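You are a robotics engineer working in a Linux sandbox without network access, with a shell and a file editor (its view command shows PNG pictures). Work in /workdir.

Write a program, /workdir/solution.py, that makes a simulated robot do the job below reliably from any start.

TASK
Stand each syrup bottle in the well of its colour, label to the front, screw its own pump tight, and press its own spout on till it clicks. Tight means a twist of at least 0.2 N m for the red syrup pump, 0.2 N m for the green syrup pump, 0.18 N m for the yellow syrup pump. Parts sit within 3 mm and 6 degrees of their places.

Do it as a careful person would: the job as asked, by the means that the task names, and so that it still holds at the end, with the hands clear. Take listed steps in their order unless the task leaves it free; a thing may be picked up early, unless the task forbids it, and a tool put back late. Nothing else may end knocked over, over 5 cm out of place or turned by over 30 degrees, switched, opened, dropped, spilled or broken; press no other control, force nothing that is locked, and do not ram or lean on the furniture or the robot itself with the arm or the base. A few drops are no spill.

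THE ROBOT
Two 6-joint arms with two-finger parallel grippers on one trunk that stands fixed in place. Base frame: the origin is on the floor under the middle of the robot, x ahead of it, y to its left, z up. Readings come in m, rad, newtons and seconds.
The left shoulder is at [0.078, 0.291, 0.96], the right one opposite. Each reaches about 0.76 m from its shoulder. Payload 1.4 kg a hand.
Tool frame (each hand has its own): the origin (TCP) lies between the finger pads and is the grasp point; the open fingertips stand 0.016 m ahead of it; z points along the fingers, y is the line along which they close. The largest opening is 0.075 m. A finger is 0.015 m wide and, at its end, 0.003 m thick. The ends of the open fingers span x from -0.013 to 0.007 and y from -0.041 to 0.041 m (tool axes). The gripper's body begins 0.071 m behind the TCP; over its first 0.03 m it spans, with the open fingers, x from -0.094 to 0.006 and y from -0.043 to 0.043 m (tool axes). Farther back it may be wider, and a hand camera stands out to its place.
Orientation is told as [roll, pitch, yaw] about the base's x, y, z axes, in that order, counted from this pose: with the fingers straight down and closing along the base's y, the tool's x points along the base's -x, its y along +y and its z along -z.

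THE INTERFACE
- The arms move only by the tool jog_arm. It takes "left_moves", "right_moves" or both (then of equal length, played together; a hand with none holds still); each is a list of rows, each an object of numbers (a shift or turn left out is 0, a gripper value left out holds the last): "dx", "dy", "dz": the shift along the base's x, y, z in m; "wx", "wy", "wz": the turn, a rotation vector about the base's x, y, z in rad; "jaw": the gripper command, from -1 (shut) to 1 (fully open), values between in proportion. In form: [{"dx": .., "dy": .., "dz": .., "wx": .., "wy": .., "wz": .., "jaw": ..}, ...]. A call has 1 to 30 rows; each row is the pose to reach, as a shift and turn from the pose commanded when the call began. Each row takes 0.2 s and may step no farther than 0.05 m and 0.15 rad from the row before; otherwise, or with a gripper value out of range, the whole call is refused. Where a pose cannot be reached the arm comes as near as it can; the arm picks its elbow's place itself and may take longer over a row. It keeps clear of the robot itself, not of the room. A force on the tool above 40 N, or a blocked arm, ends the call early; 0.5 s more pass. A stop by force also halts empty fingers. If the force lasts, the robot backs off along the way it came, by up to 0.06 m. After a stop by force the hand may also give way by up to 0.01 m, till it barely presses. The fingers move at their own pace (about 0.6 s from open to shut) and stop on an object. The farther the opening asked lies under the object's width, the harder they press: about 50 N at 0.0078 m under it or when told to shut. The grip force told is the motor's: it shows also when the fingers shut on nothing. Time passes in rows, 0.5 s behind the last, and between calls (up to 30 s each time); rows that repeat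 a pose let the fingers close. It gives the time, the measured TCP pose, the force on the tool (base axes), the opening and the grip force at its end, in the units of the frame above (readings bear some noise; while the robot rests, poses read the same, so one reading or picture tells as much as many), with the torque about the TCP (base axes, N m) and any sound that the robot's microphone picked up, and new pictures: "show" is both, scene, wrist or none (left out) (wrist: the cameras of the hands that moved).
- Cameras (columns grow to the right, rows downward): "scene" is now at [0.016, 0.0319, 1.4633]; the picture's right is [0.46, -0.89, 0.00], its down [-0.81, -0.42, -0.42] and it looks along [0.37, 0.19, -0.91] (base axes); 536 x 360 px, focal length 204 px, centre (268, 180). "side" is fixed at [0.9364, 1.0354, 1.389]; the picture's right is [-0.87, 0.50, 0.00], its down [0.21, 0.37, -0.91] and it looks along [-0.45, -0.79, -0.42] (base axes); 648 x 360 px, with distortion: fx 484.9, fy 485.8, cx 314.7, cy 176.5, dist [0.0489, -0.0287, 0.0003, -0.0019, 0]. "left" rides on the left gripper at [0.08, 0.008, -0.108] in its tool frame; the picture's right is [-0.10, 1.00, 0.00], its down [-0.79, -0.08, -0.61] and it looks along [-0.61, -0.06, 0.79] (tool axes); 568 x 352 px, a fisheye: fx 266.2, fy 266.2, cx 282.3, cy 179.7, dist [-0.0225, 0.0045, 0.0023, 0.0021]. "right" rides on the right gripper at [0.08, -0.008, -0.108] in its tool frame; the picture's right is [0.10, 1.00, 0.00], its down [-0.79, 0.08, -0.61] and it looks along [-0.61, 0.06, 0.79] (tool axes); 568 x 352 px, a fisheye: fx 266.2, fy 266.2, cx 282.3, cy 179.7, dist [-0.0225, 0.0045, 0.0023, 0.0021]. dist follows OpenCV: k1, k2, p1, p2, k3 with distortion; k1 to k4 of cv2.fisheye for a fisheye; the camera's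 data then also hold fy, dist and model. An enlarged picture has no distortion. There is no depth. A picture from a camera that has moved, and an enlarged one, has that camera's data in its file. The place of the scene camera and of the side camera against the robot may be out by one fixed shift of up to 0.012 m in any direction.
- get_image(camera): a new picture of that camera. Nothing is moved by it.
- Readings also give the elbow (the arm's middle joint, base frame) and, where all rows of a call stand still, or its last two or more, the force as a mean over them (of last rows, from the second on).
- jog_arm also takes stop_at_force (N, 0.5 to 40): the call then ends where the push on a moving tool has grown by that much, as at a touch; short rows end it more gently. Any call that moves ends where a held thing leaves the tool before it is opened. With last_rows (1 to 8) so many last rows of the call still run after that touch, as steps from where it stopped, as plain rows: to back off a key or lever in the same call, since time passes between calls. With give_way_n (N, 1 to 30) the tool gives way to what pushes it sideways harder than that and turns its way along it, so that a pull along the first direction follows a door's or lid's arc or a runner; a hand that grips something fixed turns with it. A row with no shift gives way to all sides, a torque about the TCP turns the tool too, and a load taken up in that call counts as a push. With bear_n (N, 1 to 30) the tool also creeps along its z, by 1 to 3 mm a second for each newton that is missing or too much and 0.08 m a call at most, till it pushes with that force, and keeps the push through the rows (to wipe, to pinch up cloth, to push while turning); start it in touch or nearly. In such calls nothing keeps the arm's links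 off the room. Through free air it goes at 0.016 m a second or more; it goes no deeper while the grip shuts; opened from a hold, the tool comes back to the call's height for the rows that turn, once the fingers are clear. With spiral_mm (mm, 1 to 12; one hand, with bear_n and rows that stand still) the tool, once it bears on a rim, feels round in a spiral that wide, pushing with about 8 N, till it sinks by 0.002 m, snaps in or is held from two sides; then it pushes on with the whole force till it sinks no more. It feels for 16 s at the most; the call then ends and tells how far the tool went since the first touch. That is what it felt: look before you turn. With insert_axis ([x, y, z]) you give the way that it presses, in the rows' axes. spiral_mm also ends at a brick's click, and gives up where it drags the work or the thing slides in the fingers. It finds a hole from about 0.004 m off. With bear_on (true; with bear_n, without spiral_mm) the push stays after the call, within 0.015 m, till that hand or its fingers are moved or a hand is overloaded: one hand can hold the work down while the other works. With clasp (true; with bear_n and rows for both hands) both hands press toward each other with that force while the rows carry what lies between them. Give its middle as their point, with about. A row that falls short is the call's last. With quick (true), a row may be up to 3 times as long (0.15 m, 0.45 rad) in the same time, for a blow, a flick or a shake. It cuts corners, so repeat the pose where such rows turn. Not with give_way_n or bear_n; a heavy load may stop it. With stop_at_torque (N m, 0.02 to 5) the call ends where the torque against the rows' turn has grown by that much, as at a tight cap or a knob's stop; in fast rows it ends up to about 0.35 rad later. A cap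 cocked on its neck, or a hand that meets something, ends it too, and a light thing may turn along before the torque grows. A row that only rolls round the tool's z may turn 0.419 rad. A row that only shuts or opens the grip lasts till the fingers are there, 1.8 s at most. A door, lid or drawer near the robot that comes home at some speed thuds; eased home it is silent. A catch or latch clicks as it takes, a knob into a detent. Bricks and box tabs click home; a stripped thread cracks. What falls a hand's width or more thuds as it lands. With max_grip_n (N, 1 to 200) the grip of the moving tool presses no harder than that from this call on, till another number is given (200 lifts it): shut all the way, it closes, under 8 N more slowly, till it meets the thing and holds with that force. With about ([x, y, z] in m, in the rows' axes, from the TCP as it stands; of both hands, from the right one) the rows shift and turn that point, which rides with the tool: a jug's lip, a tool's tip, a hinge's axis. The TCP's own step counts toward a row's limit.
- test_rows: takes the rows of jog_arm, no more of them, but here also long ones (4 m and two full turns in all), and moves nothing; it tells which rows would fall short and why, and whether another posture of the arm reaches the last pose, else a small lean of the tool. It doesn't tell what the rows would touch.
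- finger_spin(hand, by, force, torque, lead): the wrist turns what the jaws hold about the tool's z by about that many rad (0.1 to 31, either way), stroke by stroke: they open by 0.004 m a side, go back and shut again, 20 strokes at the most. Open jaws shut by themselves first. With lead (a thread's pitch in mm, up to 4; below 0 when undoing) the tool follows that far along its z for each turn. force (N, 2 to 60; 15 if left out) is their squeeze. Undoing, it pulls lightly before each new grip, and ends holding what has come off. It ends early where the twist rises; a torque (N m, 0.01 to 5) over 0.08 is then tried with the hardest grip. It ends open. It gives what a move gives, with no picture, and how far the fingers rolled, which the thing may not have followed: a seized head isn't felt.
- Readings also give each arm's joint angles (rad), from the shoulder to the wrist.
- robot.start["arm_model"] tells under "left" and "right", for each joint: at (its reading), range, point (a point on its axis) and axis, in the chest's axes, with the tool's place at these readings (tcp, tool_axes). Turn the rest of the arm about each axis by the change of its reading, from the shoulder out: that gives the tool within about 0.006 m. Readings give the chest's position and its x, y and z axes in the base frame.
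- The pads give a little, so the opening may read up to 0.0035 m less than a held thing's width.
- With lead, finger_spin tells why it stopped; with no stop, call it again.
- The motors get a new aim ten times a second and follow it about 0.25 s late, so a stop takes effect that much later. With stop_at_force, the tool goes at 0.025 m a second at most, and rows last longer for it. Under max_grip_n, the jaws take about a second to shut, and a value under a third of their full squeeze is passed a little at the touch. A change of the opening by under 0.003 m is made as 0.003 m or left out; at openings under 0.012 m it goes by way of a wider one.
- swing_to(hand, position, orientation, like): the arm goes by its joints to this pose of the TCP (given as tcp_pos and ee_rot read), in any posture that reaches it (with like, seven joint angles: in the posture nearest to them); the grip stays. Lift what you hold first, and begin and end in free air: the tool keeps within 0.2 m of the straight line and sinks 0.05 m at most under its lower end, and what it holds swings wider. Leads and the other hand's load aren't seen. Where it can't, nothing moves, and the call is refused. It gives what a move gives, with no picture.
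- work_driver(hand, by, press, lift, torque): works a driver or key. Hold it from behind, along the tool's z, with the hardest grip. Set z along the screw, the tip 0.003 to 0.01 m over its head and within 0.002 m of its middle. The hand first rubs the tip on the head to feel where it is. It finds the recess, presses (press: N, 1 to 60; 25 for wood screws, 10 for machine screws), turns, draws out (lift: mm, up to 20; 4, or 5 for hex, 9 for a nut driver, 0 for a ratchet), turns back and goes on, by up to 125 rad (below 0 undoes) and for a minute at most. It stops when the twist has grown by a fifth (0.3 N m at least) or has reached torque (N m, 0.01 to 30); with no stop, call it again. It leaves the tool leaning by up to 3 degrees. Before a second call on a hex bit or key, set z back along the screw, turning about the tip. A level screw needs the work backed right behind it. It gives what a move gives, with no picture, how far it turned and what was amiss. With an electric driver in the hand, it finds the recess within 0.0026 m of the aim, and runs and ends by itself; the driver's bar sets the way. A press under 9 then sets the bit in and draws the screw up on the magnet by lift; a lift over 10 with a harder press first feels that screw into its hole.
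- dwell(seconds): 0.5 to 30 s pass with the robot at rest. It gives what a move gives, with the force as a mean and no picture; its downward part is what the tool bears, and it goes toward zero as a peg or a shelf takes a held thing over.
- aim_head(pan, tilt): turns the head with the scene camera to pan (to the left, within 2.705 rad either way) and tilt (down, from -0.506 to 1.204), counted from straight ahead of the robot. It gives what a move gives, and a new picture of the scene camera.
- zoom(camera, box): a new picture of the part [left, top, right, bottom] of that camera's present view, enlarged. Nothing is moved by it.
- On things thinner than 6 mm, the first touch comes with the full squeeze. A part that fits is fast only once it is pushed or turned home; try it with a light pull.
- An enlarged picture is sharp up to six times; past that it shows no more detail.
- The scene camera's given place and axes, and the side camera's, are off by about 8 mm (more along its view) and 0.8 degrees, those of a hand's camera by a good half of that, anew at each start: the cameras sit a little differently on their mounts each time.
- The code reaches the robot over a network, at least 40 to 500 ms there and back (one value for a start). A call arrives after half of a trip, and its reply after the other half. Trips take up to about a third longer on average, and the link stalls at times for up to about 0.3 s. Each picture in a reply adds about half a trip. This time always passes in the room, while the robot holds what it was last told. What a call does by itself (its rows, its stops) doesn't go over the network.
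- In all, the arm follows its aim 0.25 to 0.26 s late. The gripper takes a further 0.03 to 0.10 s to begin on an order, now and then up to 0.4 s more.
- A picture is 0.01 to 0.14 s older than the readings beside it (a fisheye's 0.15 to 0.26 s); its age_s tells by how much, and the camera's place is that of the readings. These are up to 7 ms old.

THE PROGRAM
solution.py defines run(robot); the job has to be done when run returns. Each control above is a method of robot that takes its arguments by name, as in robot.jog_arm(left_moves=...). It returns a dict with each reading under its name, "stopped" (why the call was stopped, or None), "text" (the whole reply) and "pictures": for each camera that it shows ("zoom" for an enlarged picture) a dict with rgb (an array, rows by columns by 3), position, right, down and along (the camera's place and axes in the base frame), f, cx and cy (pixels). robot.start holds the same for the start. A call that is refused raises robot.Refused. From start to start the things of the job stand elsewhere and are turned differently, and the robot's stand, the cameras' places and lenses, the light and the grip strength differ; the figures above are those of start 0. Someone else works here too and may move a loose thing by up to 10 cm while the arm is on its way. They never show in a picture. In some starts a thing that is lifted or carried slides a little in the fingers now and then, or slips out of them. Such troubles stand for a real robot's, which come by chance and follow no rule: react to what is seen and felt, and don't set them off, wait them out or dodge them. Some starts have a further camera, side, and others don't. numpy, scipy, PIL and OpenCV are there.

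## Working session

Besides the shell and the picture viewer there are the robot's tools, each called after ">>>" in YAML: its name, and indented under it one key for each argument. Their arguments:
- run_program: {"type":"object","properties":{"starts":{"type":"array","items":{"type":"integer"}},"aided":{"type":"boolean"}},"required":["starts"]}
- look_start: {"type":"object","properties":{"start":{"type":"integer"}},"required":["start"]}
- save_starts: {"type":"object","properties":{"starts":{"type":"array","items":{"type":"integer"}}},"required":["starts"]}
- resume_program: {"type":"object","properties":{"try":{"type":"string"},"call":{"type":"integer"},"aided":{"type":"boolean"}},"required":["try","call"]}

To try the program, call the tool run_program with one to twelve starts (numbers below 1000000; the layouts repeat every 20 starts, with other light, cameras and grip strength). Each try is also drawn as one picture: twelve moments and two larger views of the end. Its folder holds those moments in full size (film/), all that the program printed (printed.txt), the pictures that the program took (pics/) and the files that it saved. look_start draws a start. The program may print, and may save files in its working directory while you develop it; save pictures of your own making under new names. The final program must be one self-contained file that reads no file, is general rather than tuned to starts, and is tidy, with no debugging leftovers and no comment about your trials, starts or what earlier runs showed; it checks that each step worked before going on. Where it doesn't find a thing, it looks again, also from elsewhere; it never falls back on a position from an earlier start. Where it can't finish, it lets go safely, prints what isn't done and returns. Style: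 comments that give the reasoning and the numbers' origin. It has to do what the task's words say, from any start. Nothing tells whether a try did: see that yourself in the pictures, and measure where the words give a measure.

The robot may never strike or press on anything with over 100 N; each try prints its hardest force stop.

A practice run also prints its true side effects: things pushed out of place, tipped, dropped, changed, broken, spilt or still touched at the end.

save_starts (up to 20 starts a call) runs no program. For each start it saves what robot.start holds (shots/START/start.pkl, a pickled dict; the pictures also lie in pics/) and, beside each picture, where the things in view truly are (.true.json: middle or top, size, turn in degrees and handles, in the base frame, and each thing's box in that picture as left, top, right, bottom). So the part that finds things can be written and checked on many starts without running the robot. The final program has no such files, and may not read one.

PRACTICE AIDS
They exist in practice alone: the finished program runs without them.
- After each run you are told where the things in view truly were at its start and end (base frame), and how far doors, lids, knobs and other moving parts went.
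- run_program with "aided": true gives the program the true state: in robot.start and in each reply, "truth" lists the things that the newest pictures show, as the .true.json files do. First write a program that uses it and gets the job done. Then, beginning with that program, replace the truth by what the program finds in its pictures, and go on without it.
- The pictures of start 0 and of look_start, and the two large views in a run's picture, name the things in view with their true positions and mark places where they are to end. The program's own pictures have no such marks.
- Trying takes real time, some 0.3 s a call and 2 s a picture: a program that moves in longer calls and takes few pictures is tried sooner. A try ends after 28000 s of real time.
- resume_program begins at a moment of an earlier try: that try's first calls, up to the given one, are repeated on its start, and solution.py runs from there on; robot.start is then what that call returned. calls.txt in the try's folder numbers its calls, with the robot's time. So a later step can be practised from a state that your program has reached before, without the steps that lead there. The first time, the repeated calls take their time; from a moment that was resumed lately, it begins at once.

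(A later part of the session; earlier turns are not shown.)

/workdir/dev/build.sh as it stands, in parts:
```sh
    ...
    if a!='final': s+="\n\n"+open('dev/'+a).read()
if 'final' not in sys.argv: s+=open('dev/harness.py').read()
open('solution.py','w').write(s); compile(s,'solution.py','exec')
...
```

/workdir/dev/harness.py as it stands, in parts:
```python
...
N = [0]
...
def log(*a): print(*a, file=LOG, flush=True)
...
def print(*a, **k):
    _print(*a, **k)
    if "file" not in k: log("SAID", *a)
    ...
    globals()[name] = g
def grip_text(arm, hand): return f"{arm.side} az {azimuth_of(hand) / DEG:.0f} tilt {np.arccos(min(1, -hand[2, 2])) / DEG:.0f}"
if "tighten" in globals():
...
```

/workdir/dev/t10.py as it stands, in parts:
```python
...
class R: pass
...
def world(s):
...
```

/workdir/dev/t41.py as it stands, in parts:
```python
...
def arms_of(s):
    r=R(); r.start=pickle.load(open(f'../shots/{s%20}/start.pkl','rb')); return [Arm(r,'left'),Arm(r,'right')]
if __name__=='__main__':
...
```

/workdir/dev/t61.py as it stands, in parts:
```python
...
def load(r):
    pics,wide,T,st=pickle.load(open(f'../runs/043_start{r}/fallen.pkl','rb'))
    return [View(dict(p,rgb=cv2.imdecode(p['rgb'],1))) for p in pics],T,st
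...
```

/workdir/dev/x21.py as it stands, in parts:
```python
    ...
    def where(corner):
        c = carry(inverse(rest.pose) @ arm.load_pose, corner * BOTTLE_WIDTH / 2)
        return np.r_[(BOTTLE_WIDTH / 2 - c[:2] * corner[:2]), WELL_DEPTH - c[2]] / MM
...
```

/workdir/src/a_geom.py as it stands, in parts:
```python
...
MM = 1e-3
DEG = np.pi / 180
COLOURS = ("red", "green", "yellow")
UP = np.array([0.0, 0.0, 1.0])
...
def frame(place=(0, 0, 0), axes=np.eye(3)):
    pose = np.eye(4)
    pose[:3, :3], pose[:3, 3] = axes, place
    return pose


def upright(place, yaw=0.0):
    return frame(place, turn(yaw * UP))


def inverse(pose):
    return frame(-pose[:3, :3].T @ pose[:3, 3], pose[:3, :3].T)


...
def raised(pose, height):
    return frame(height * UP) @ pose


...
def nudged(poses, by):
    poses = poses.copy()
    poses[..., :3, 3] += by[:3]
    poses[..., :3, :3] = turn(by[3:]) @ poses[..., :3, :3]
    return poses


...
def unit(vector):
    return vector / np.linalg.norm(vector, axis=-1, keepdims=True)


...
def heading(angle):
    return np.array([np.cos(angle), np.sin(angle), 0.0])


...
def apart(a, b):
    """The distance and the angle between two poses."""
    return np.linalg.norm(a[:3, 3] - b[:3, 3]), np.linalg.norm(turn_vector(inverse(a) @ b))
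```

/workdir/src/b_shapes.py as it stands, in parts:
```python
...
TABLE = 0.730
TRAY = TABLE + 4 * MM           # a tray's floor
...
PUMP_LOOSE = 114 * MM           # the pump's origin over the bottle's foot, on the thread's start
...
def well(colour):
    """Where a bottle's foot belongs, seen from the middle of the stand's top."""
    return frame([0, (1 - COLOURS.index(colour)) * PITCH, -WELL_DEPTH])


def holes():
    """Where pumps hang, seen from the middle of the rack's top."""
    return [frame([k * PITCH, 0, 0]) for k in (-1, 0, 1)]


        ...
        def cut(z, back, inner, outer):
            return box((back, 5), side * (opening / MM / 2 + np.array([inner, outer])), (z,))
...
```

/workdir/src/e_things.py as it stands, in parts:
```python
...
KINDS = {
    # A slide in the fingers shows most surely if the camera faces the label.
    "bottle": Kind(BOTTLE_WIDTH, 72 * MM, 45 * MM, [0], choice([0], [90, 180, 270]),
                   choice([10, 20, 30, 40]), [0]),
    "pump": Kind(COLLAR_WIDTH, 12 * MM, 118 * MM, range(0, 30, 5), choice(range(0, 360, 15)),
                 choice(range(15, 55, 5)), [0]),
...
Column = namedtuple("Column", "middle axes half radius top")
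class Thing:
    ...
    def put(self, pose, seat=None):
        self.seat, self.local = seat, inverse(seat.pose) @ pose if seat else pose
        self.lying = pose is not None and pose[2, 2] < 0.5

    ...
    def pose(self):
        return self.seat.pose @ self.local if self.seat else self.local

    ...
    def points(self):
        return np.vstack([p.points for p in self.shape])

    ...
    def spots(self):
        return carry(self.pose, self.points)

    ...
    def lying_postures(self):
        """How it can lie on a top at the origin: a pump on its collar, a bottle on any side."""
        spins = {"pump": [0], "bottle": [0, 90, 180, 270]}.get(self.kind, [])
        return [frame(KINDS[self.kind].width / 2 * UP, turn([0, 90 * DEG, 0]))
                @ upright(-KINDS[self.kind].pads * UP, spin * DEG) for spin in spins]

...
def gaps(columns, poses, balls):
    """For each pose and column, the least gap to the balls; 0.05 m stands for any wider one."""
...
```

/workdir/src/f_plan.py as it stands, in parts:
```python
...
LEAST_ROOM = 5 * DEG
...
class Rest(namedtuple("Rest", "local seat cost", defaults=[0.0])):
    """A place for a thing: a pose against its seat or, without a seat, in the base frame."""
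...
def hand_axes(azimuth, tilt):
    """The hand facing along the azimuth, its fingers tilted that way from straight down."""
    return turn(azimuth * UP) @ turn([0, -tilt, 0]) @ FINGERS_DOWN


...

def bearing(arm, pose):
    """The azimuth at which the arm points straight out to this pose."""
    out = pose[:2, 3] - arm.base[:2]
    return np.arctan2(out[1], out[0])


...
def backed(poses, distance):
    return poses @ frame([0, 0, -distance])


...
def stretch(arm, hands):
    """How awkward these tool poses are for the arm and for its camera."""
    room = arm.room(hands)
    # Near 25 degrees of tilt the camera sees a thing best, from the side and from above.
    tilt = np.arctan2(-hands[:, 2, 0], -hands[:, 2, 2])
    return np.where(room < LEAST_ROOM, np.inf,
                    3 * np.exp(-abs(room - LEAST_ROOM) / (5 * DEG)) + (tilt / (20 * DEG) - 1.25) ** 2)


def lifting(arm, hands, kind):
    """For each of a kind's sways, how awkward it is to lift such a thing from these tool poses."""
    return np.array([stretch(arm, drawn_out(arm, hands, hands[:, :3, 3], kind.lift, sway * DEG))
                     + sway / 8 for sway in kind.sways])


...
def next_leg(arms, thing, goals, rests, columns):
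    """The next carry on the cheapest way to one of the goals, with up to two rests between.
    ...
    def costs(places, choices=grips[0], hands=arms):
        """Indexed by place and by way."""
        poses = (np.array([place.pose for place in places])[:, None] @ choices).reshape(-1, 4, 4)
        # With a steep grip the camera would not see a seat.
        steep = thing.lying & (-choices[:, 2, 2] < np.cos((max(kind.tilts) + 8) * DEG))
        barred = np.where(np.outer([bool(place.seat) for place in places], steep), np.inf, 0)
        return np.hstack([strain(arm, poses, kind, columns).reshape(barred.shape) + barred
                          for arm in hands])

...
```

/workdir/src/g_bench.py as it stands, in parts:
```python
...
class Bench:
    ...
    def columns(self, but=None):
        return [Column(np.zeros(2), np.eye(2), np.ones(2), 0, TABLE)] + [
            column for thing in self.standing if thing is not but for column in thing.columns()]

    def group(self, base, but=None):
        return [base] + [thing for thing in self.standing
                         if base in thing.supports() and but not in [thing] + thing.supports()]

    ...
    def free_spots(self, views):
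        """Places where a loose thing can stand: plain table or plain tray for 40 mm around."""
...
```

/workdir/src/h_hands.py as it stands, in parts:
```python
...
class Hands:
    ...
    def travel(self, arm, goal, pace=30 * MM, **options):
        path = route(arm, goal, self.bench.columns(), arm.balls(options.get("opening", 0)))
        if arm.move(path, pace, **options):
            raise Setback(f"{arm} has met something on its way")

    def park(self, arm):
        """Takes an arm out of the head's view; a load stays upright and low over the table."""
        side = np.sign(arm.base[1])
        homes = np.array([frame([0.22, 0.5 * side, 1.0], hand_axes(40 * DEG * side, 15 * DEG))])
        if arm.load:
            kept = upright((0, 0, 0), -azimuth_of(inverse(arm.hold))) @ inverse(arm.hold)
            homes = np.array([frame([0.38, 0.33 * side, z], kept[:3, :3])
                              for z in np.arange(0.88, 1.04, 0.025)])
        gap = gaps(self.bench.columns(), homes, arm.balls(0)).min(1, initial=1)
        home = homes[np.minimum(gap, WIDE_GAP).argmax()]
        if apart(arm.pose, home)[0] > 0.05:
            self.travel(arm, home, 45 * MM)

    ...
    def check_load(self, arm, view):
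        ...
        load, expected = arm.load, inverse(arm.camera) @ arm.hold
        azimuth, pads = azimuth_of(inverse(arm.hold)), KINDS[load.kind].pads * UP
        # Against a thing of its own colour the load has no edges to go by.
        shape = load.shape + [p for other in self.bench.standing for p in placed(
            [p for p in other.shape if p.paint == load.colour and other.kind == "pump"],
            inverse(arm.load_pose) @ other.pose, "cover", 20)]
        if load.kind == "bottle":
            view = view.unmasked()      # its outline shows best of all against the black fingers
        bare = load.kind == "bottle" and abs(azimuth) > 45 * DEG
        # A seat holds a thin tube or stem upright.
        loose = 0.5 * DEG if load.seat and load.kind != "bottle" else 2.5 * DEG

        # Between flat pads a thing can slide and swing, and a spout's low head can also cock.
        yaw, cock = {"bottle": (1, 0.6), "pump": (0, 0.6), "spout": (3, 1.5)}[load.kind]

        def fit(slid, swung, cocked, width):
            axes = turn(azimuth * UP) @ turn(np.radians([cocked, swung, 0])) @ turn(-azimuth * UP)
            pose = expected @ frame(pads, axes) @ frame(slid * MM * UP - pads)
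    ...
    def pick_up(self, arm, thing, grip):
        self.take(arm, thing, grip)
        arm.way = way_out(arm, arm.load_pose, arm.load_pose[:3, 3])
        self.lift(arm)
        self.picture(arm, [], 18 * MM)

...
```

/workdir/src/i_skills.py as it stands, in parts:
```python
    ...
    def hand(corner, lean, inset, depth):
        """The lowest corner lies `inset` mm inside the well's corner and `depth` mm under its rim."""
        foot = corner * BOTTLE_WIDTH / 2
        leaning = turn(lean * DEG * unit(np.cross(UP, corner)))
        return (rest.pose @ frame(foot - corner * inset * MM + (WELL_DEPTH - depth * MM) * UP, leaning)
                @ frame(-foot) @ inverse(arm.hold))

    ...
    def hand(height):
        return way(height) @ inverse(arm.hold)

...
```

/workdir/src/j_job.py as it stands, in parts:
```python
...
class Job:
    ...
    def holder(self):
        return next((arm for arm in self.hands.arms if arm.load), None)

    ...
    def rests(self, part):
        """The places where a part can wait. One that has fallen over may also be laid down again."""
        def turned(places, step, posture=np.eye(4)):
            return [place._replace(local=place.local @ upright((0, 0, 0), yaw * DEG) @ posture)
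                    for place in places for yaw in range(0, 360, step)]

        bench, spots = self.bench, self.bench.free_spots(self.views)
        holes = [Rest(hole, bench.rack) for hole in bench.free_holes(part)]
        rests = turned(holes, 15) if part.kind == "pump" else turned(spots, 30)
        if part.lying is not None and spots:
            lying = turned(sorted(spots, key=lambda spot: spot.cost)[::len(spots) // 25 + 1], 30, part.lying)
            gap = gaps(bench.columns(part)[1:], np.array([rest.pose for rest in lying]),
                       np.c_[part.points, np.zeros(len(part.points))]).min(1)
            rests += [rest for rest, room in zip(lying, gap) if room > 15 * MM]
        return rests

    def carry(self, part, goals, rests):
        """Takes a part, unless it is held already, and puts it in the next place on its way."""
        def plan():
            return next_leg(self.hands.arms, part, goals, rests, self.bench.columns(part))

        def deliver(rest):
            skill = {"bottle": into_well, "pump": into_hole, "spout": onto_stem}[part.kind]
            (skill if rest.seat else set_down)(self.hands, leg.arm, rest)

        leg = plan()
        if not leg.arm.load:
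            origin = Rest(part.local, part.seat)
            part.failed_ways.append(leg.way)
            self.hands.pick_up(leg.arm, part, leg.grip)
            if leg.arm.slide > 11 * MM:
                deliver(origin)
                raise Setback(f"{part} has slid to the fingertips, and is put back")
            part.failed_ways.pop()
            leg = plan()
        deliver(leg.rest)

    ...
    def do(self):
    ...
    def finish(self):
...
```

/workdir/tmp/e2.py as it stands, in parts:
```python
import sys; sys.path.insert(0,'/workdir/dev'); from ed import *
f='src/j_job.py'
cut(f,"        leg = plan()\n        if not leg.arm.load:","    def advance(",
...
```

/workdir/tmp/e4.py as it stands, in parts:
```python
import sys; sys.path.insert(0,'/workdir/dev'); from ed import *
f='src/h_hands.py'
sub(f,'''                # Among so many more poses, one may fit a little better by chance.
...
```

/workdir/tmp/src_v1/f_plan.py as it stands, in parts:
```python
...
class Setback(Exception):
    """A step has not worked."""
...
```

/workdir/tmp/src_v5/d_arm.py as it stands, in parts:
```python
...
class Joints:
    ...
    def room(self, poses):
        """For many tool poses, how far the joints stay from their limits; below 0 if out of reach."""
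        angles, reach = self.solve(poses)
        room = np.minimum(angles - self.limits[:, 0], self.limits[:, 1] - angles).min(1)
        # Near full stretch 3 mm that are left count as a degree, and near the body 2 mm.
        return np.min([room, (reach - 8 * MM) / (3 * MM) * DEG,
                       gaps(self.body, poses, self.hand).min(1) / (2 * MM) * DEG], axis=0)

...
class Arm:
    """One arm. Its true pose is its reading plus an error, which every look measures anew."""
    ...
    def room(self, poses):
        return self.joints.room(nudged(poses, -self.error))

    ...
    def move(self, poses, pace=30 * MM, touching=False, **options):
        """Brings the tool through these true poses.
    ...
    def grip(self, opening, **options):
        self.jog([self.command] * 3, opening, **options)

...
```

```bash
cd /workdir; python3 - <<'E'
import sys; sys.path.insert(0,'/workdir/dev'); from ed import *
cut('src/j_job.py','''        if part.lying is not None and spots:''','''    def carry(self''','''        if part.lying and spots:
            lying = [rest for posture in part.lying_postures()
                     for rest in turned(spots[::len(spots) // 30 + 1], 30, posture)]
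            # Lying, it takes more room than a free spot is sure to have.
            rests += [rest for rest, gap in zip(lying, bench.room_for(part, lying)) if gap > 15 * MM]
        return rests

''')
sub('src/g_bench.py','''    def group(self, base''','''    def room_for(self, part, rests):
        """For each of these places, the part's least gap to the other things."""
        balls = np.c_[part.points, np.zeros(len(part.points))]
        return gaps(self.columns(part)[1:], np.array([rest.pose for rest in rests]), balls).min(1)

    def group(self, base''')
cut('src/h_hands.py','''            kept = upright''','''        gap = gaps(self.bench.columns(), homes''','''            tilt = np.clip(tilt_of(inverse(arm.hold)), -20 * DEG, 50 * DEG)
            homes = np.array([frame([0.38, 0.33 * side, z], hand_axes(0, tilt))
                              for z in np.arange(0.88, 1.04, 0.025)])
''')
sub('src/f_plan.py','''def bearing(''','''def tilt_of(hands):
    return np.arctan2(-hands[..., 2, 0], -hands[..., 2, 2])


def bearing(''')
sub('src/f_plan.py','''    tilt = np.arctan2(-hands[:, 2, 0], -hands[:, 2, 2])
    return np.where(room < LEAST_ROOM, np.inf,
                    3 * np.exp(-abs(room - LEAST_ROOM) / (5 * DEG)) + (tilt / (20 * DEG) - 1.25) ** 2)''',
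'''    askew = (tilt_of(hands) / (20 * DEG) - 1.25) ** 2
    return np.where(room < LEAST_ROOM, np.inf, 3 * np.exp(-abs(room - LEAST_ROOM) / (5 * DEG)) + askew)''')
sub('src/f_plan.py','''(-choices[:, 2, 2] < np.cos((max(kind.tilts) + 8) * DEG))''','''(abs(tilt_of(choices)) > (max(kind.tilts) + 8) * DEG)''')
sub('src/h_hands.py','''        bare = load.kind == "bottle" and abs(azimuth) > 45 * DEG
''','''        bare = load.kind == "bottle" and unit(inverse(expected)[:3, 3] - pads)[0] > -0.4
''')
E
cat dev/t10.py; cat dev/t41.py | head -50
```

```text
from lib import *
from kin import truth
import sys
class R: pass
def mk(k,c,P):
    t=Thing(k,c); t.put(P); return t
def world(s):
    T=truth(s); th={}
    for n,t in T.items():
        c=n.split()[0]; P=true_pose(t)
        if 'stand' in n: th['stand']=mk('stand',None,P)
        elif 'tray' in n: continue
        elif 'bottle' in n: th['bottle',c]=mk('bottle',c,P)
        elif 'spout' in n: th['spout',c]=mk('spout',c,P@frame([0.0145,0,0]))
        else: th['pump',c]=mk('pump',c,P)
    d=th['pump','red'].pose[:3,3]-th['pump','green'].pose[:3,3]
    th['rack']=mk('rack',None,upright(th['pump','yellow'].pose[:3,3],np.arctan2(d[1],d[0])))
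    for c in COLOURS: th['pump',c].put(th['pump',c].pose,th['rack'])
    return th
if __name__=='__main__':
  for s in range(20):
    r=R(); r.start=pickle.load(open(f'../shots/{s}/start.pkl','rb')); arms=[Arm(r,'left'),Arm(r,'right')]
    try: th=world(s); [th[k,c] for k in KINDS for c in COLOURS]
    except KeyError as e: print(s,'missing',e); continue
    out=[];t0=time.time(); rack=th['rack']
    for kind in KINDS:
        todo=sorted(COLOURS,key=lambda c:-np.linalg.norm((th['stand'].pose@well(c))[:2,3]-[0.06,-0.3 if kind=='pump' else 0])); n=0
        while todo:
            c=todo.pop(0); n+=1
            t=th[kind,c]
            cols=[k for o in th.values() if o is not t for k in o.columns()]
            if kind=='bottle': goals=[Rest(well(c),th['stand'])]
            if kind=='pump': goals=[Rest(upright(0.110*UP,y*DEG),th['bottle',c]) for y in range(0,360,15)]
            if kind=='spout': goals=[Rest(upright(SPOUT_HOME*UP,yaw_of(inverse(th['pump',c].pose)@th['stand'].pose)),th['pump',c])]
            if kind=='pump': rests=[Rest(h@upright((0,0,0),y*DEG),rack) for y in range(0,360,15) for h in holes() if all(apart(th['pump',o].pose,rack.pose@h)[0]>0.02 for o in COLOURS if o!=c)]
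            else:
                sp=np.array([frame([x,y,0.73]) for x in np.arange(0.34,0.56,0.04) for y in np.arange(-0.2,0.45,0.04)])
                sp=sp[gaps(cols,sp,np.zeros((1,4))).min(1)>0.045]
                rests=[Rest(p@upright((0,0,0),y*DEG),None) for p in sp for y in range(0,360,30)]
            txt=''
            for k in range(4):
                try: leg=next_leg(arms,t,goals,rests,cols)
                except Setback as e:
                    if n<6: txt+='later'; todo.append(c)
                    else: txt+='FAIL'; t.put(goals[0].pose,goals[0].seat)
                    break
                txt+=leg.arm.side[0].upper()+'%d'%round(np.arccos(min(1,-leg.grip[2,2]))/DEG)
                if kind=='pump':
                    K=KINDS[kind]; txt+='[%d,%d]'%tuple(K.sways[lifting(leg.arm,(P@leg.grip)[None],K).argmin()] for P in (t.pose,leg.rest.pose))
                t.put(leg.rest.pose,leg.rest.seat)
                if any(leg.rest is g for g in goals):
                    if kind=='pump':
                        a,ti,a0,a1=best_stroke(arms,t,cols); txt+='(%s%d,%d)'%(a.side[0],round(ti/DEG),round((a0-a1)/DEG))
                    break
            out.append(c[0]+':'+txt)
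        out.append('|')
    print(s,' '.join(out),'%.1fs'%(time.time()-t0),flush=True)
# the planner on made-up layouts
from t10 import *
T0=truth(2); W0=world(2)
def tray(n): t=T0[n]; return upright([*t['centre'][:2],0],t['yaw']*DEG)
BT,PT=tray('syrup bottle tray'),tray('syrup pump tray')
def made(s):
    g=np.random.default_rng(s); U=g.uniform
    while True:
        x,y=U(0.40,0.525),U(0.01,0.175); th={'stand':mk('stand',None,upright([x,y,STAND_TOP],U(-np.pi,np.pi) if s%2 else U(-65,30)*DEG))}
        b=upright([U(0.42,0.505),y+U(0.24,0.29),0],(-90+U(-13,13))*DEG); p=upright([U(0.43,0.5),y-U(0.22,0.285),0],(-90+U(-10,12))*DEG)
        ok=all(not (abs(carry(inverse(t),spots_of([th['stand']]))[:,:2])<(0.1,0.14)).all(1).any() for t in (b,p))
        th['rack']=mk('rack',None,p@inverse(PT)@W0['rack'].pose)
        for c in COLOURS:
            th['pump',c]=mk('pump',c,None); th['pump',c].put(th['rack'].pose@W0['pump',c].local,th['rack'])
            for k,t,t0,pr,r in (('bottle',b,BT,0.15,0.015),('spout',p,PT,0.25,0.008)):
                P=t@inverse(t0)@W0[k,c].pose; o=frame([-0.0145*(k=='spout'),0,0])
                if g.random()<pr: P=P@o@upright([U(-r,r),U(-r,r),0],U(-np.pi,np.pi))@inverse(o)
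                th[k,c]=mk(k,c,P)
        for c in COLOURS:
            t=th['spout',c]; cols=[k for o in th.values() if o is not t and o.kind=='spout' for k in o.columns()]
            ok&=gaps(cols,t.pose[None],np.c_[t.points,0*t.points[:,0]]).min()>0.004
        if ok: return th
def plan(th,arms):
    out=[]; rack=th['rack']
    for kind in KINDS:
        todo=sorted(COLOURS,key=lambda c:-np.linalg.norm((th['stand'].pose@well(c))[:2,3]-[0.0,-0.3 if kind=='pump' else 0])); n=0
        while todo:
            c=todo.pop(0); n+=1; t=th[kind,c]
            cols=[k for o in th.values() if o is not t for k in o.columns()]
            if kind=='bottle': goals=[Rest(well(c),th['stand'])]
            if kind=='pump': goals=[Rest(upright(PUMP_LOOSE*UP,y*DEG),th['bottle',c]) for y in range(0,360,15)]
            if kind=='spout': goals=[Rest(upright(SPOUT_HOME*UP,yaw_of(inverse(th['pump',c].pose)@th['stand'].pose)),th['pump',c])]
            if kind=='pump': rests=[Rest(h@upright((0,0,0),y*DEG),rack) for y in range(0,360,15) for h in holes() if all(apart(th['pump',o].pose,rack.pose@h)[0]>0.02 for o in COLOURS if o!=c)]
            else:
                sp=np.array([frame([x,y,0.73]) for x in np.arange(0.38,0.56,0.04) for y in np.arange(-0.2,0.45,0.04)])
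                sp=sp[gaps(cols,sp,np.zeros((1,4))).min(1)>0.049]
                rests=[Rest(p@upright((0,0,0),y*DEG),None) for p in sp for y in range(0,360,30)]
            txt=''
            for k in range(4):
                try: leg=next_leg(arms,t,goals,rests,cols)
                except Setback as e:
                    if n<6: txt+='later'; todo.append(c)
                    else:
                        try: next_leg(arms,t,rests,[],cols); txt+='FAILput'
                        except Setback: txt+='FAILtake'
                        t.put(goals[0].pose,goals[0].seat)
                    break
                txt+=leg.arm.side[0].upper()+'%d'%round(np.arctan2(-leg.grip[2,0],-leg.grip[2,2])/DEG)
                t.put(leg.rest.pose,leg.rest.seat)
                if any(leg.rest is g for g in goals):
```

```bash
cd /workdir/dev; cat > t63.py <<'E'
from t10 import *
TAB=Column(np.zeros(2),np.eye(2),np.ones(2),0,TABLE)
kind=sys.argv[1]; stats=[]
for s in range(int(sys.argv[2]),int(sys.argv[3])):
    r=R(); r.start=pickle.load(open(f'../shots/{s%20}/start.pkl','rb')); arms=[Arm(r,'left'),Arm(r,'right')]
    try: th=world(s%20); [th[k,c] for k in KINDS for c in COLOURS]
    except KeyError as e: continue
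    g=np.random.default_rng(s); rack=th['rack']; c=COLOURS[s%3]; t=th[kind,c]; t0=time.time()
    if kind=='pump':
        for o in COLOURS: th['bottle',o].put(th['stand'].pose@well(o),th['stand'])
    cols=[k for o in th.values() if o is not t for k in o.columns()]
    t.put(None); balls=np.c_[t.points,0*t.points[:,0]]; LP=t.lying_postures()
    while True:
        P=upright([g.uniform(0.28,0.56),g.uniform(-0.15 if kind=='pump' else 0.05,0.5),TRAY],g.uniform(-np.pi,np.pi))@LP[g.integers(len(LP))]
        if gaps(cols,P[None],balls).min()>0.008: break
    t.put(P); txt=''
    if kind=='bottle': goals=[Rest(well(c),th['stand'])]
    else: goals=[Rest(upright(PUMP_LOOSE*UP,y*DEG),th['bottle',c]) for y in range(0,360,15)]
    sp=np.array([frame([x,y,0.73]) for x in np.arange(0.36,0.56,0.025) for y in np.arange(-0.2,0.45,0.025)])
    sp=sp[gaps(cols,sp,np.zeros((1,4))).min(1)>0.049]; res='LONG'
    for k in range(5):
        if kind=='pump': rests=[Rest(h@upright((0,0,0),y*DEG),rack) for y in range(0,360,15) for h in holes() if all(apart(th['pump',o].pose,rack.pose@h)[0]>0.02 for o in COLOURS if o!=c)]
        else: rests=[Rest(p@upright((0,0,0),y*DEG),None) for p in sp for y in range(0,360,30)]
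        if t.lying:
            L=[Rest(p@upright((0,0,0),y*DEG)@q,None) for q in LP for p in sp[::len(sp)//30+1] for y in range(0,360,30)]
            rests+=[x for x,gp in zip(L,gaps(cols,np.array([x.pose for x in L]),balls).min(1)) if gp>0.015]
        try: leg=next_leg(arms,t,goals,rests,[TAB]+cols)
        except Setback as e:
            try: next_leg(arms,t,rests,[],[TAB]+cols); res='FAILput'
            except Setback: res='FAILtake'
            break
        txt+=' %s%d/%d(w%d)>%s'%(leg.arm.side[0].upper(),*leg.way[1],tilt_of(t.pose@leg.grip)/DEG,leg.rest.seat or ('lie' if leg.rest.pose[2,2]<0.5 else 'stand'))
        t.put(leg.rest.pose,leg.rest.seat)
        if any(leg.rest is x for x in goals): res='ok'; break
    stats.append(res)
    print(s,np.round(P[:2,3],2),'yaw %.0f'%(np.arctan2(P[1,2],P[0,2])/DEG),res,txt,'%.0fs'%(time.time()-t0),flush=True)
print({x:stats.count(x) for x in set(stats)})
E
(python3 t63.py pump 0 30 > /tmp/o1 & python3 t63.py bottle 0 30 > /tmp/o2; wait); cat /tmp/o1 /tmp/o2 | cut -c1-150
```

```text
0 [0.47 0.03] yaw -165 ok  L180/-70(w19)>lie L0/50(w-39)>the red bottle 5s
1 [0.43 0.48] yaw -128 ok  L180/-70(w19)>lie L0/50(w-39)>the green bottle 6s
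2 [0.36 0.03] yaw 113 ok  L180/-70(w19)>lie L0/50(w-39)>the yellow bottle 5s
3 [ 0.31 -0.01] yaw 108 ok  L180/-70(w19)>lie L0/50(w-39)>the red bottle 5s
4 [0.29 0.25] yaw -44 ok  R15/50(w-39)>the green bottle 2s
5 [0.49 0.37] yaw 6 ok  L0/110(w20)>lie L0/50(w-39)>the yellow bottle 5s
6 [0.38 0.48] yaw 48 ok  L0/110(w20)>lie L0/50(w-39)>the red bottle 5s
7 [0.46 0.42] yaw 99 ok  L345/50(w-39)>the green bottle 3s
8 [0.37 0.5 ] yaw -65 ok  L0/50(w-39)>the yellow bottle 3s
9 [0.51 0.03] yaw 37 ok  L345/110(w20)>lie L0/50(w-39)>the red bottle 4s
10 [0.46 0.4 ] yaw -27 ok  L0/110(w20)>lie L0/50(w-39)>the green bottle 4s
11 [ 0.31 -0.07] yaw 161 ok  L180/-90(w0)>lie L0/50(w-39)>the yellow bottle 6s
12 [0.35 0.48] yaw -112 ok  L180/-70(w19)>lie L0/50(w-39)>the red bottle 5s
13 [0.53 0.39] yaw 112 ok  L345/50(w-39)>the green bottle 3s
14 [0.45 0.34] yaw -157 ok  L180/-70(w19)>lie L0/50(w-39)>the yellow bottle 5s
15 [0.47 0.39] yaw -56 ok  L0/110(w20)>lie L0/50(w-39)>the red bottle 5s
16 [0.45 0.14] yaw -146 FAILtake  5s
17 [ 0.51 -0.05] yaw 21 ok  L345/110(w20)>lie L0/50(w-39)>the yellow bottle 5s
18 [0.39 0.33] yaw -79 ok  L0/110(w20)>lie L0/50(w-39)>the red bottle 5s
19 [0.4  0.46] yaw -81 ok  L0/50(w-39)>the green bottle 2s
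20 [0.3  0.48] yaw 70 ok  L0/110(w20)>lie L0/50(w-39)>the yellow bottle 5s
21 [0.32 0.26] yaw 173 ok  L180/-90(w0)>lie L0/50(w-39)>the red bottle 6s
22 [0.53 0.4 ] yaw -161 ok  L180/-70(w19)>lie L0/50(w-39)>the green bottle 5s
23 [0.48 0.28] yaw -134 ok  L180/-70(w19)>lie L0/50(w-39)>the yellow bottle 5s
24 [0.36 0.11] yaw 27 ok  L0/110(w20)>lie L0/50(w-39)>the red bottle 5s
25 [ 0.33 -0.14] yaw -102 ok  R0/50(w-39)>the green bottle 2s
26 [0.47 0.37] yaw 17 ok  L0/110(w20)>lie L0/50(w-39)>the yellow bottle 5s
27 [0.37 0.44] yaw 104 ok  L345/50(w-39)>the red bottle 2s
28 [0.52 0.41] yaw 96 ok  L0/110(w20)>lie L0/50(w-39)>the green bottle 5s
29 [0.28 0.18] yaw 7 ok  L0/90(w0)>lie L0/50(w-39)>the yellow bottle 5s
{'FAILtake': 1, 'ok': 29}
0 [0.45 0.42] yaw 38 ok  L0/110(w20)>lie L0/70(w-19)>stand L0/20(w19)>the stand 4s
1 [0.41 0.31] yaw -132 ok  L270/70(w-19)>stand L0/30(w29)>the stand 2s
2 [0.38 0.12] yaw 113 ok  L270/40(w-49)>stand L0/30(w29)>the stand 2s
3 [0.33 0.09] yaw 108 ok  L90/40(w-49)>stand L0/30(w29)>the stand 2s
4 [0.62 0.27] yaw 171 FAILtake  3s
5 [0.43 0.41] yaw 6 FAILtake  4s
6 [0.42 0.41] yaw -136 ok  L0/-90(w0)>lie L180/60(w-29)>stand R0/40(w40)>the stand 3s
7 [0.44 0.45] yaw -178 ok  L180/-70(w19)>lie L0/70(w-19)>stand L0/30(w29)>the stand 3s
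8 [0.34 0.56] yaw -65 ok  L180/70(w-19)>stand L180/30(w29)>the stand 2s
9 [0.53 0.41] yaw 130 ok  L90/40(w-49)>the stand 2s
10 [0.58 0.08] yaw 118 ok  L0/-70(w19)>lie L180/70(w-19)>stand L270/20(w19)>the stand 3s
11 [0.26 0.23] yaw 37 ok  L180/70(w-19)>stand L180/30(w29)>the stand 2s
12 [0.38 0.54] yaw -112 ok  L180/-90(w0)>lie L0/60(w-29)>stand L0/20(w19)>the stand 2s
13 [0.55 0.37] yaw 112 ok  L90/70(w-19)>stand L0/20(w19)>the stand 2s
14 [0.29 0.27] yaw 85 ok  L180/60(w-29)>stand L270/30(w29)>the stand 2s
15 [0.43 0.48] yaw -56 ok  L0/110(w20)>lie L0/70(w-19)>stand R0/30(w29)>the stand 4s
16 [0.51 0.43] yaw 59 FAILtake  3s
17 [0.28 0.26] yaw -26 ok  L270/70(w-19)>stand L270/30(w29)>the stand 2s
18 [0.38 0.44] yaw -79 ok  L270/110(w20)>lie R270/70(w-19)>stand L90/40(w40)>the stand 4s
19 [0.39 0.54] yaw -81 ok  L270/-70(w19)>lie L90/60(w-29)>stand L0/30(w29)>the stand 4s
20 [0.41 0.31] yaw -136 ok  L0/60(w-29)>stand L0/20(w19)>the stand 2s
21 [0.39 0.52] yaw -28 ok  L0/110(w20)>lie L0/70(w-19)>stand L90/30(w29)>the stand 3s
22 [0.44 0.18] yaw -148 ok  L270/60(w-29)>stand L0/30(w29)>the stand 2s
23 [0.48 0.5 ] yaw -107 ok  L180/-70(w19)>lie L0/70(w-19)>stand L0/30(w29)>the stand 4s
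24 [0.31 0.2 ] yaw 27 FAILtake  4s
25 [0.34 0.12] yaw -102 ok  R0/-70(w19)>lie R180/70(w-19)>stand L0/30(w29)>the stand 4s
26 [0.36 0.36] yaw -117 ok  L90/60(w-29)>stand L0/40(w40)>the stand 2s
27 [0.61 0.41] yaw -176 FAILtake  3s
28 [0.35 0.15] yaw 135 ok  L180/-70(w19)>lie L0/60(w-29)>stand L270/30(w29)>the stand 4s
29 [0.22 0.27] yaw 7 ok  L180/70(w-19)>stand L90/20(w19)>the stand 2s
{'ok': 25, 'FAILtake': 5}
```

```bash
cd /workdir; python3 - <<'E'
import sys; sys.path.insert(0,'/workdir/dev'); from ed import *
cut('src/f_plan.py','''    room = arm.room(hands)
    # Near 25''','''def lifting''','''    room, tilt = arm.room(hands), tilt_of(hands)
    # Near 25 degrees of tilt the camera sees a thing best, from the side and from above.
    cost = 3 * np.exp(-abs(room - LEAST_ROOM) / (5 * DEG)) + (tilt / (20 * DEG) - 1.25) ** 2
    # From -45 degrees on, the gripper's body hangs lower than the fingertips.
    return np.where((room < LEAST_ROOM) | (tilt < -45 * DEG), np.inf, cost)


''')
E
cat > dev/x24.py <<'E'
def experiment(robot):
    job = Job(robot); hands, bench = job.hands, job.bench
    rng = np.random.default_rng(int(abs(robot.start["right_tcp_pos"][1]) * 1e5) + int(robot.start["left_force"][0] * 10 + 50))
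    todo = {"bottle": rng.integers(1, 3), "pump": 0}; carry_ = job.carry
    def carry2(part, goals, rests):
        if part.kind in todo and not job.holder():
            todo[part.kind] -= 1
            if todo[part.kind] < 0:
                del todo[part.kind]
                spots = [s for s in bench.free_spots(job.views) if s.pose[1, 3] > -0.05 and s.pose[0, 3] > 0.36]
                spots = sorted(spots, key=lambda s: s.cost + rng.uniform(0, 1))[:4]
                up, lean = (0.125, 12) if part.kind == "pump" else (0.03, 30)
                goals = [Rest(upright(s.pose[:3, 3] + up * UP, a * DEG), None) for s in spots for a in range(0, 360, 30)]
                leg = next_leg(hands.arms, part, goals, [], bench.columns(part))
                hands.pick_up(leg.arm, part, leg.grip)
                for k in range(20):
                    pose = nudged(leg.rest.pose, np.r_[0, 0, 0, lean * DEG * heading(rng.uniform(0, 6.3))])
                    try: hands.travel(leg.arm, pose @ inverse(leg.arm.hold)); break
                    except Setback: pass
                leg.arm.load = leg.arm.way = leg.arm.at = None; part.put(None)
                leg.arm.grip(0.075); robot.dwell(seconds=2)
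                leg.arm.move([raised(backed(leg.arm.pose, 0.03), 0.05)], touching=True)
                log("DROP", part, f"#{N[0]}")
                raise Setback(f"{part} dropped on purpose")
        return carry_(part, goals, rests)
    job.carry = carry2
    tighten_ = globals()["tighten"]
    def tighten2(hands, pump):
        if "pump" not in todo and all(p.seat for p in bench.parts.values() if p.kind == "pump"): raise StopIteration
        return tighten_(hands, pump)
    def tighten2(hands, pump): pump.fast = True
    globals()["tighten"] = tighten2
    stage_ = job.stage
    job.stage = lambda kind: kind != "spout" and stage_(kind)
    try: job.do()
    except Setback as s: print(s)
    finally: job.finish()
E
python3 - <<'E'
import sys; sys.path.insert(0,'/workdir/dev'); from ed import *
sub('dev/harness.py','''tilt {np.arccos(min(1, -hand[2, 2])) / DEG:.0f}''','''tilt {tilt_of(hand) / DEG:.0f}''')
E
dev/build.sh x24.py; cd dev; python3 t10.py | cut -c1-200
```

```text
0 r:L20 g:L20 y:L20 | r:R50[0,10](l25,80) g:R40[0,5](l25,80) y:R30[0,0](l25,80) | r:L30 g:L40 y:L40 | 2.4s
1 r:L30 g:L20 y:L20 | r:R35[0,10](l30,80) g:L35[0,0](l25,80) y:R35[0,0](l25,80) | r:L31 g:L22 y:L31 | 14.4s
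2 r:L30 g:L20 y:L30 | r:R50[0,10](l30,80) g:R40[0,5](l30,80) y:R30[0,0](r30,80) | r:L40 g:L40 y:R40 | 2.0s
3 r:L30 g:L30 y:L30 | r:R40[0,10](l35,80) g:R35[0,0](l30,80) y:R25[0,0](r25,80) | r:L40 g:R30L30 y:R30L30 | 10.7s
4 r:L30 g:L20 y:L30 | r:later g:L40[5,0](l30,80) y:R35[0,5](l35,80) r:R35[0,0]L40[5,0](l25,80) | r:L30 g:L40 y:R40 | 3.6s
5 r:L30 g:L30 y:L30 | r:R50[0,5](l35,80) g:R35[0,5](l30,80) y:R30[0,0](r30,80) | r:L40 g:R5L30 y:R40L30 | 12.1s
6 y:L30 g:L30 r:L30 | r:R35[0,5](l25,80) g:R40[0,0](l25,80) y:R35[0,0](r30,80) | y:R30 g:R30 r:L40 | 1.9s
7 y:L30 g:L30 r:L30 | r:R45[0,10](l25,80) g:R40[0,5](l25,80) y:R35[0,5](l30,80) | y:R40 g:R30L30 r:L30 | 6.3s
8 y:L30 g:L30L30 r:L20 | y:R40[0,10](l30,80) g:R40[0,0](l25,80) r:R35[0,0](r25,80) | y:R30L30 g:R40 r:R30 | 5.5s
9 r:L20 g:L20 y:L30 | r:R50[0,5](l25,80) g:R35[0,5](l25,80) y:R30[0,0](l25,80) | r:L30 g:L40 y:R30L30 | 6.4s
10 r:L20 g:L20 y:L20 | r:L45[10,0](l25,80) g:L35[0,0](l25,80) y:R40[0,0](l25,80) | r:L20 g:L30 y:L40 | 2.2s
11 y:L10 g:L30R40 r:L10 | y:R40[0,10](l25,80) g:R35[0,5](l25,80) r:R35[0,0](l20,80) | y:L40 g:L30L20 r:R30 | 7.4s
12 r:L20 g:L20 y:L20 | r:L45[10,0](l25,80) g:L35[0,0](l25,80) y:R40[0,0](l25,80) | r:L20 g:L30 y:L40 | 2.2s
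13 r:L30 g:L20 y:L30 | r:R45[0,10](l35,80) g:R40[0,0](l30,80) y:R30[0,0](l25,80) | r:L40 g:L40 y:R30L20 | 6.6s
14 r:L10 g:L20 y:L30 | r:later g:L40[0,0](l25,80) y:R40[0,5](l25,80) r:R40[0,0]L40[0,0](l25,80) | r:L30 g:R30L30 y:L40 | 7.5s
15 y:L20 g:L30L30 r:L10 | y:R40[0,10](l30,80) g:R35[0,0](l25,80) r:R35[0,0](r25,80) | y:R30L30 g:R30 r:R30 | 6.9s
16 r:L30 g:L20 y:L30 | r:R45[0,10](l30,80) g:R40[0,0](l30,80) y:R30[0,0](r25,80) | r:L40 g:L40 y:R40 | 6.5s
17 y:L20 g:L30L30 r:L10 | y:R45[0,5](l25,80) g:R40[0,0](l25,80) r:R35[0,0](r25,80) | y:R30L30 g:R40 r:R30 | 6.2s
18 r:L40 g:L20L30 y:L20 | r:R40[0,5](l40,80) g:R35[0,5](l30,80) y:R40[0,0](l25,80) | r:R20R40 g:R20L30 y:R30L30 | 16.3s
19 r:L30 g:L20 y:L30 | r:later g:R35[0,10](l35,80) y:R35[0,0](l30,80) r:R35[0,0]L50[5,0](l40,80) | r:L40 g:L41 y:R30L30 | 12.2s
```

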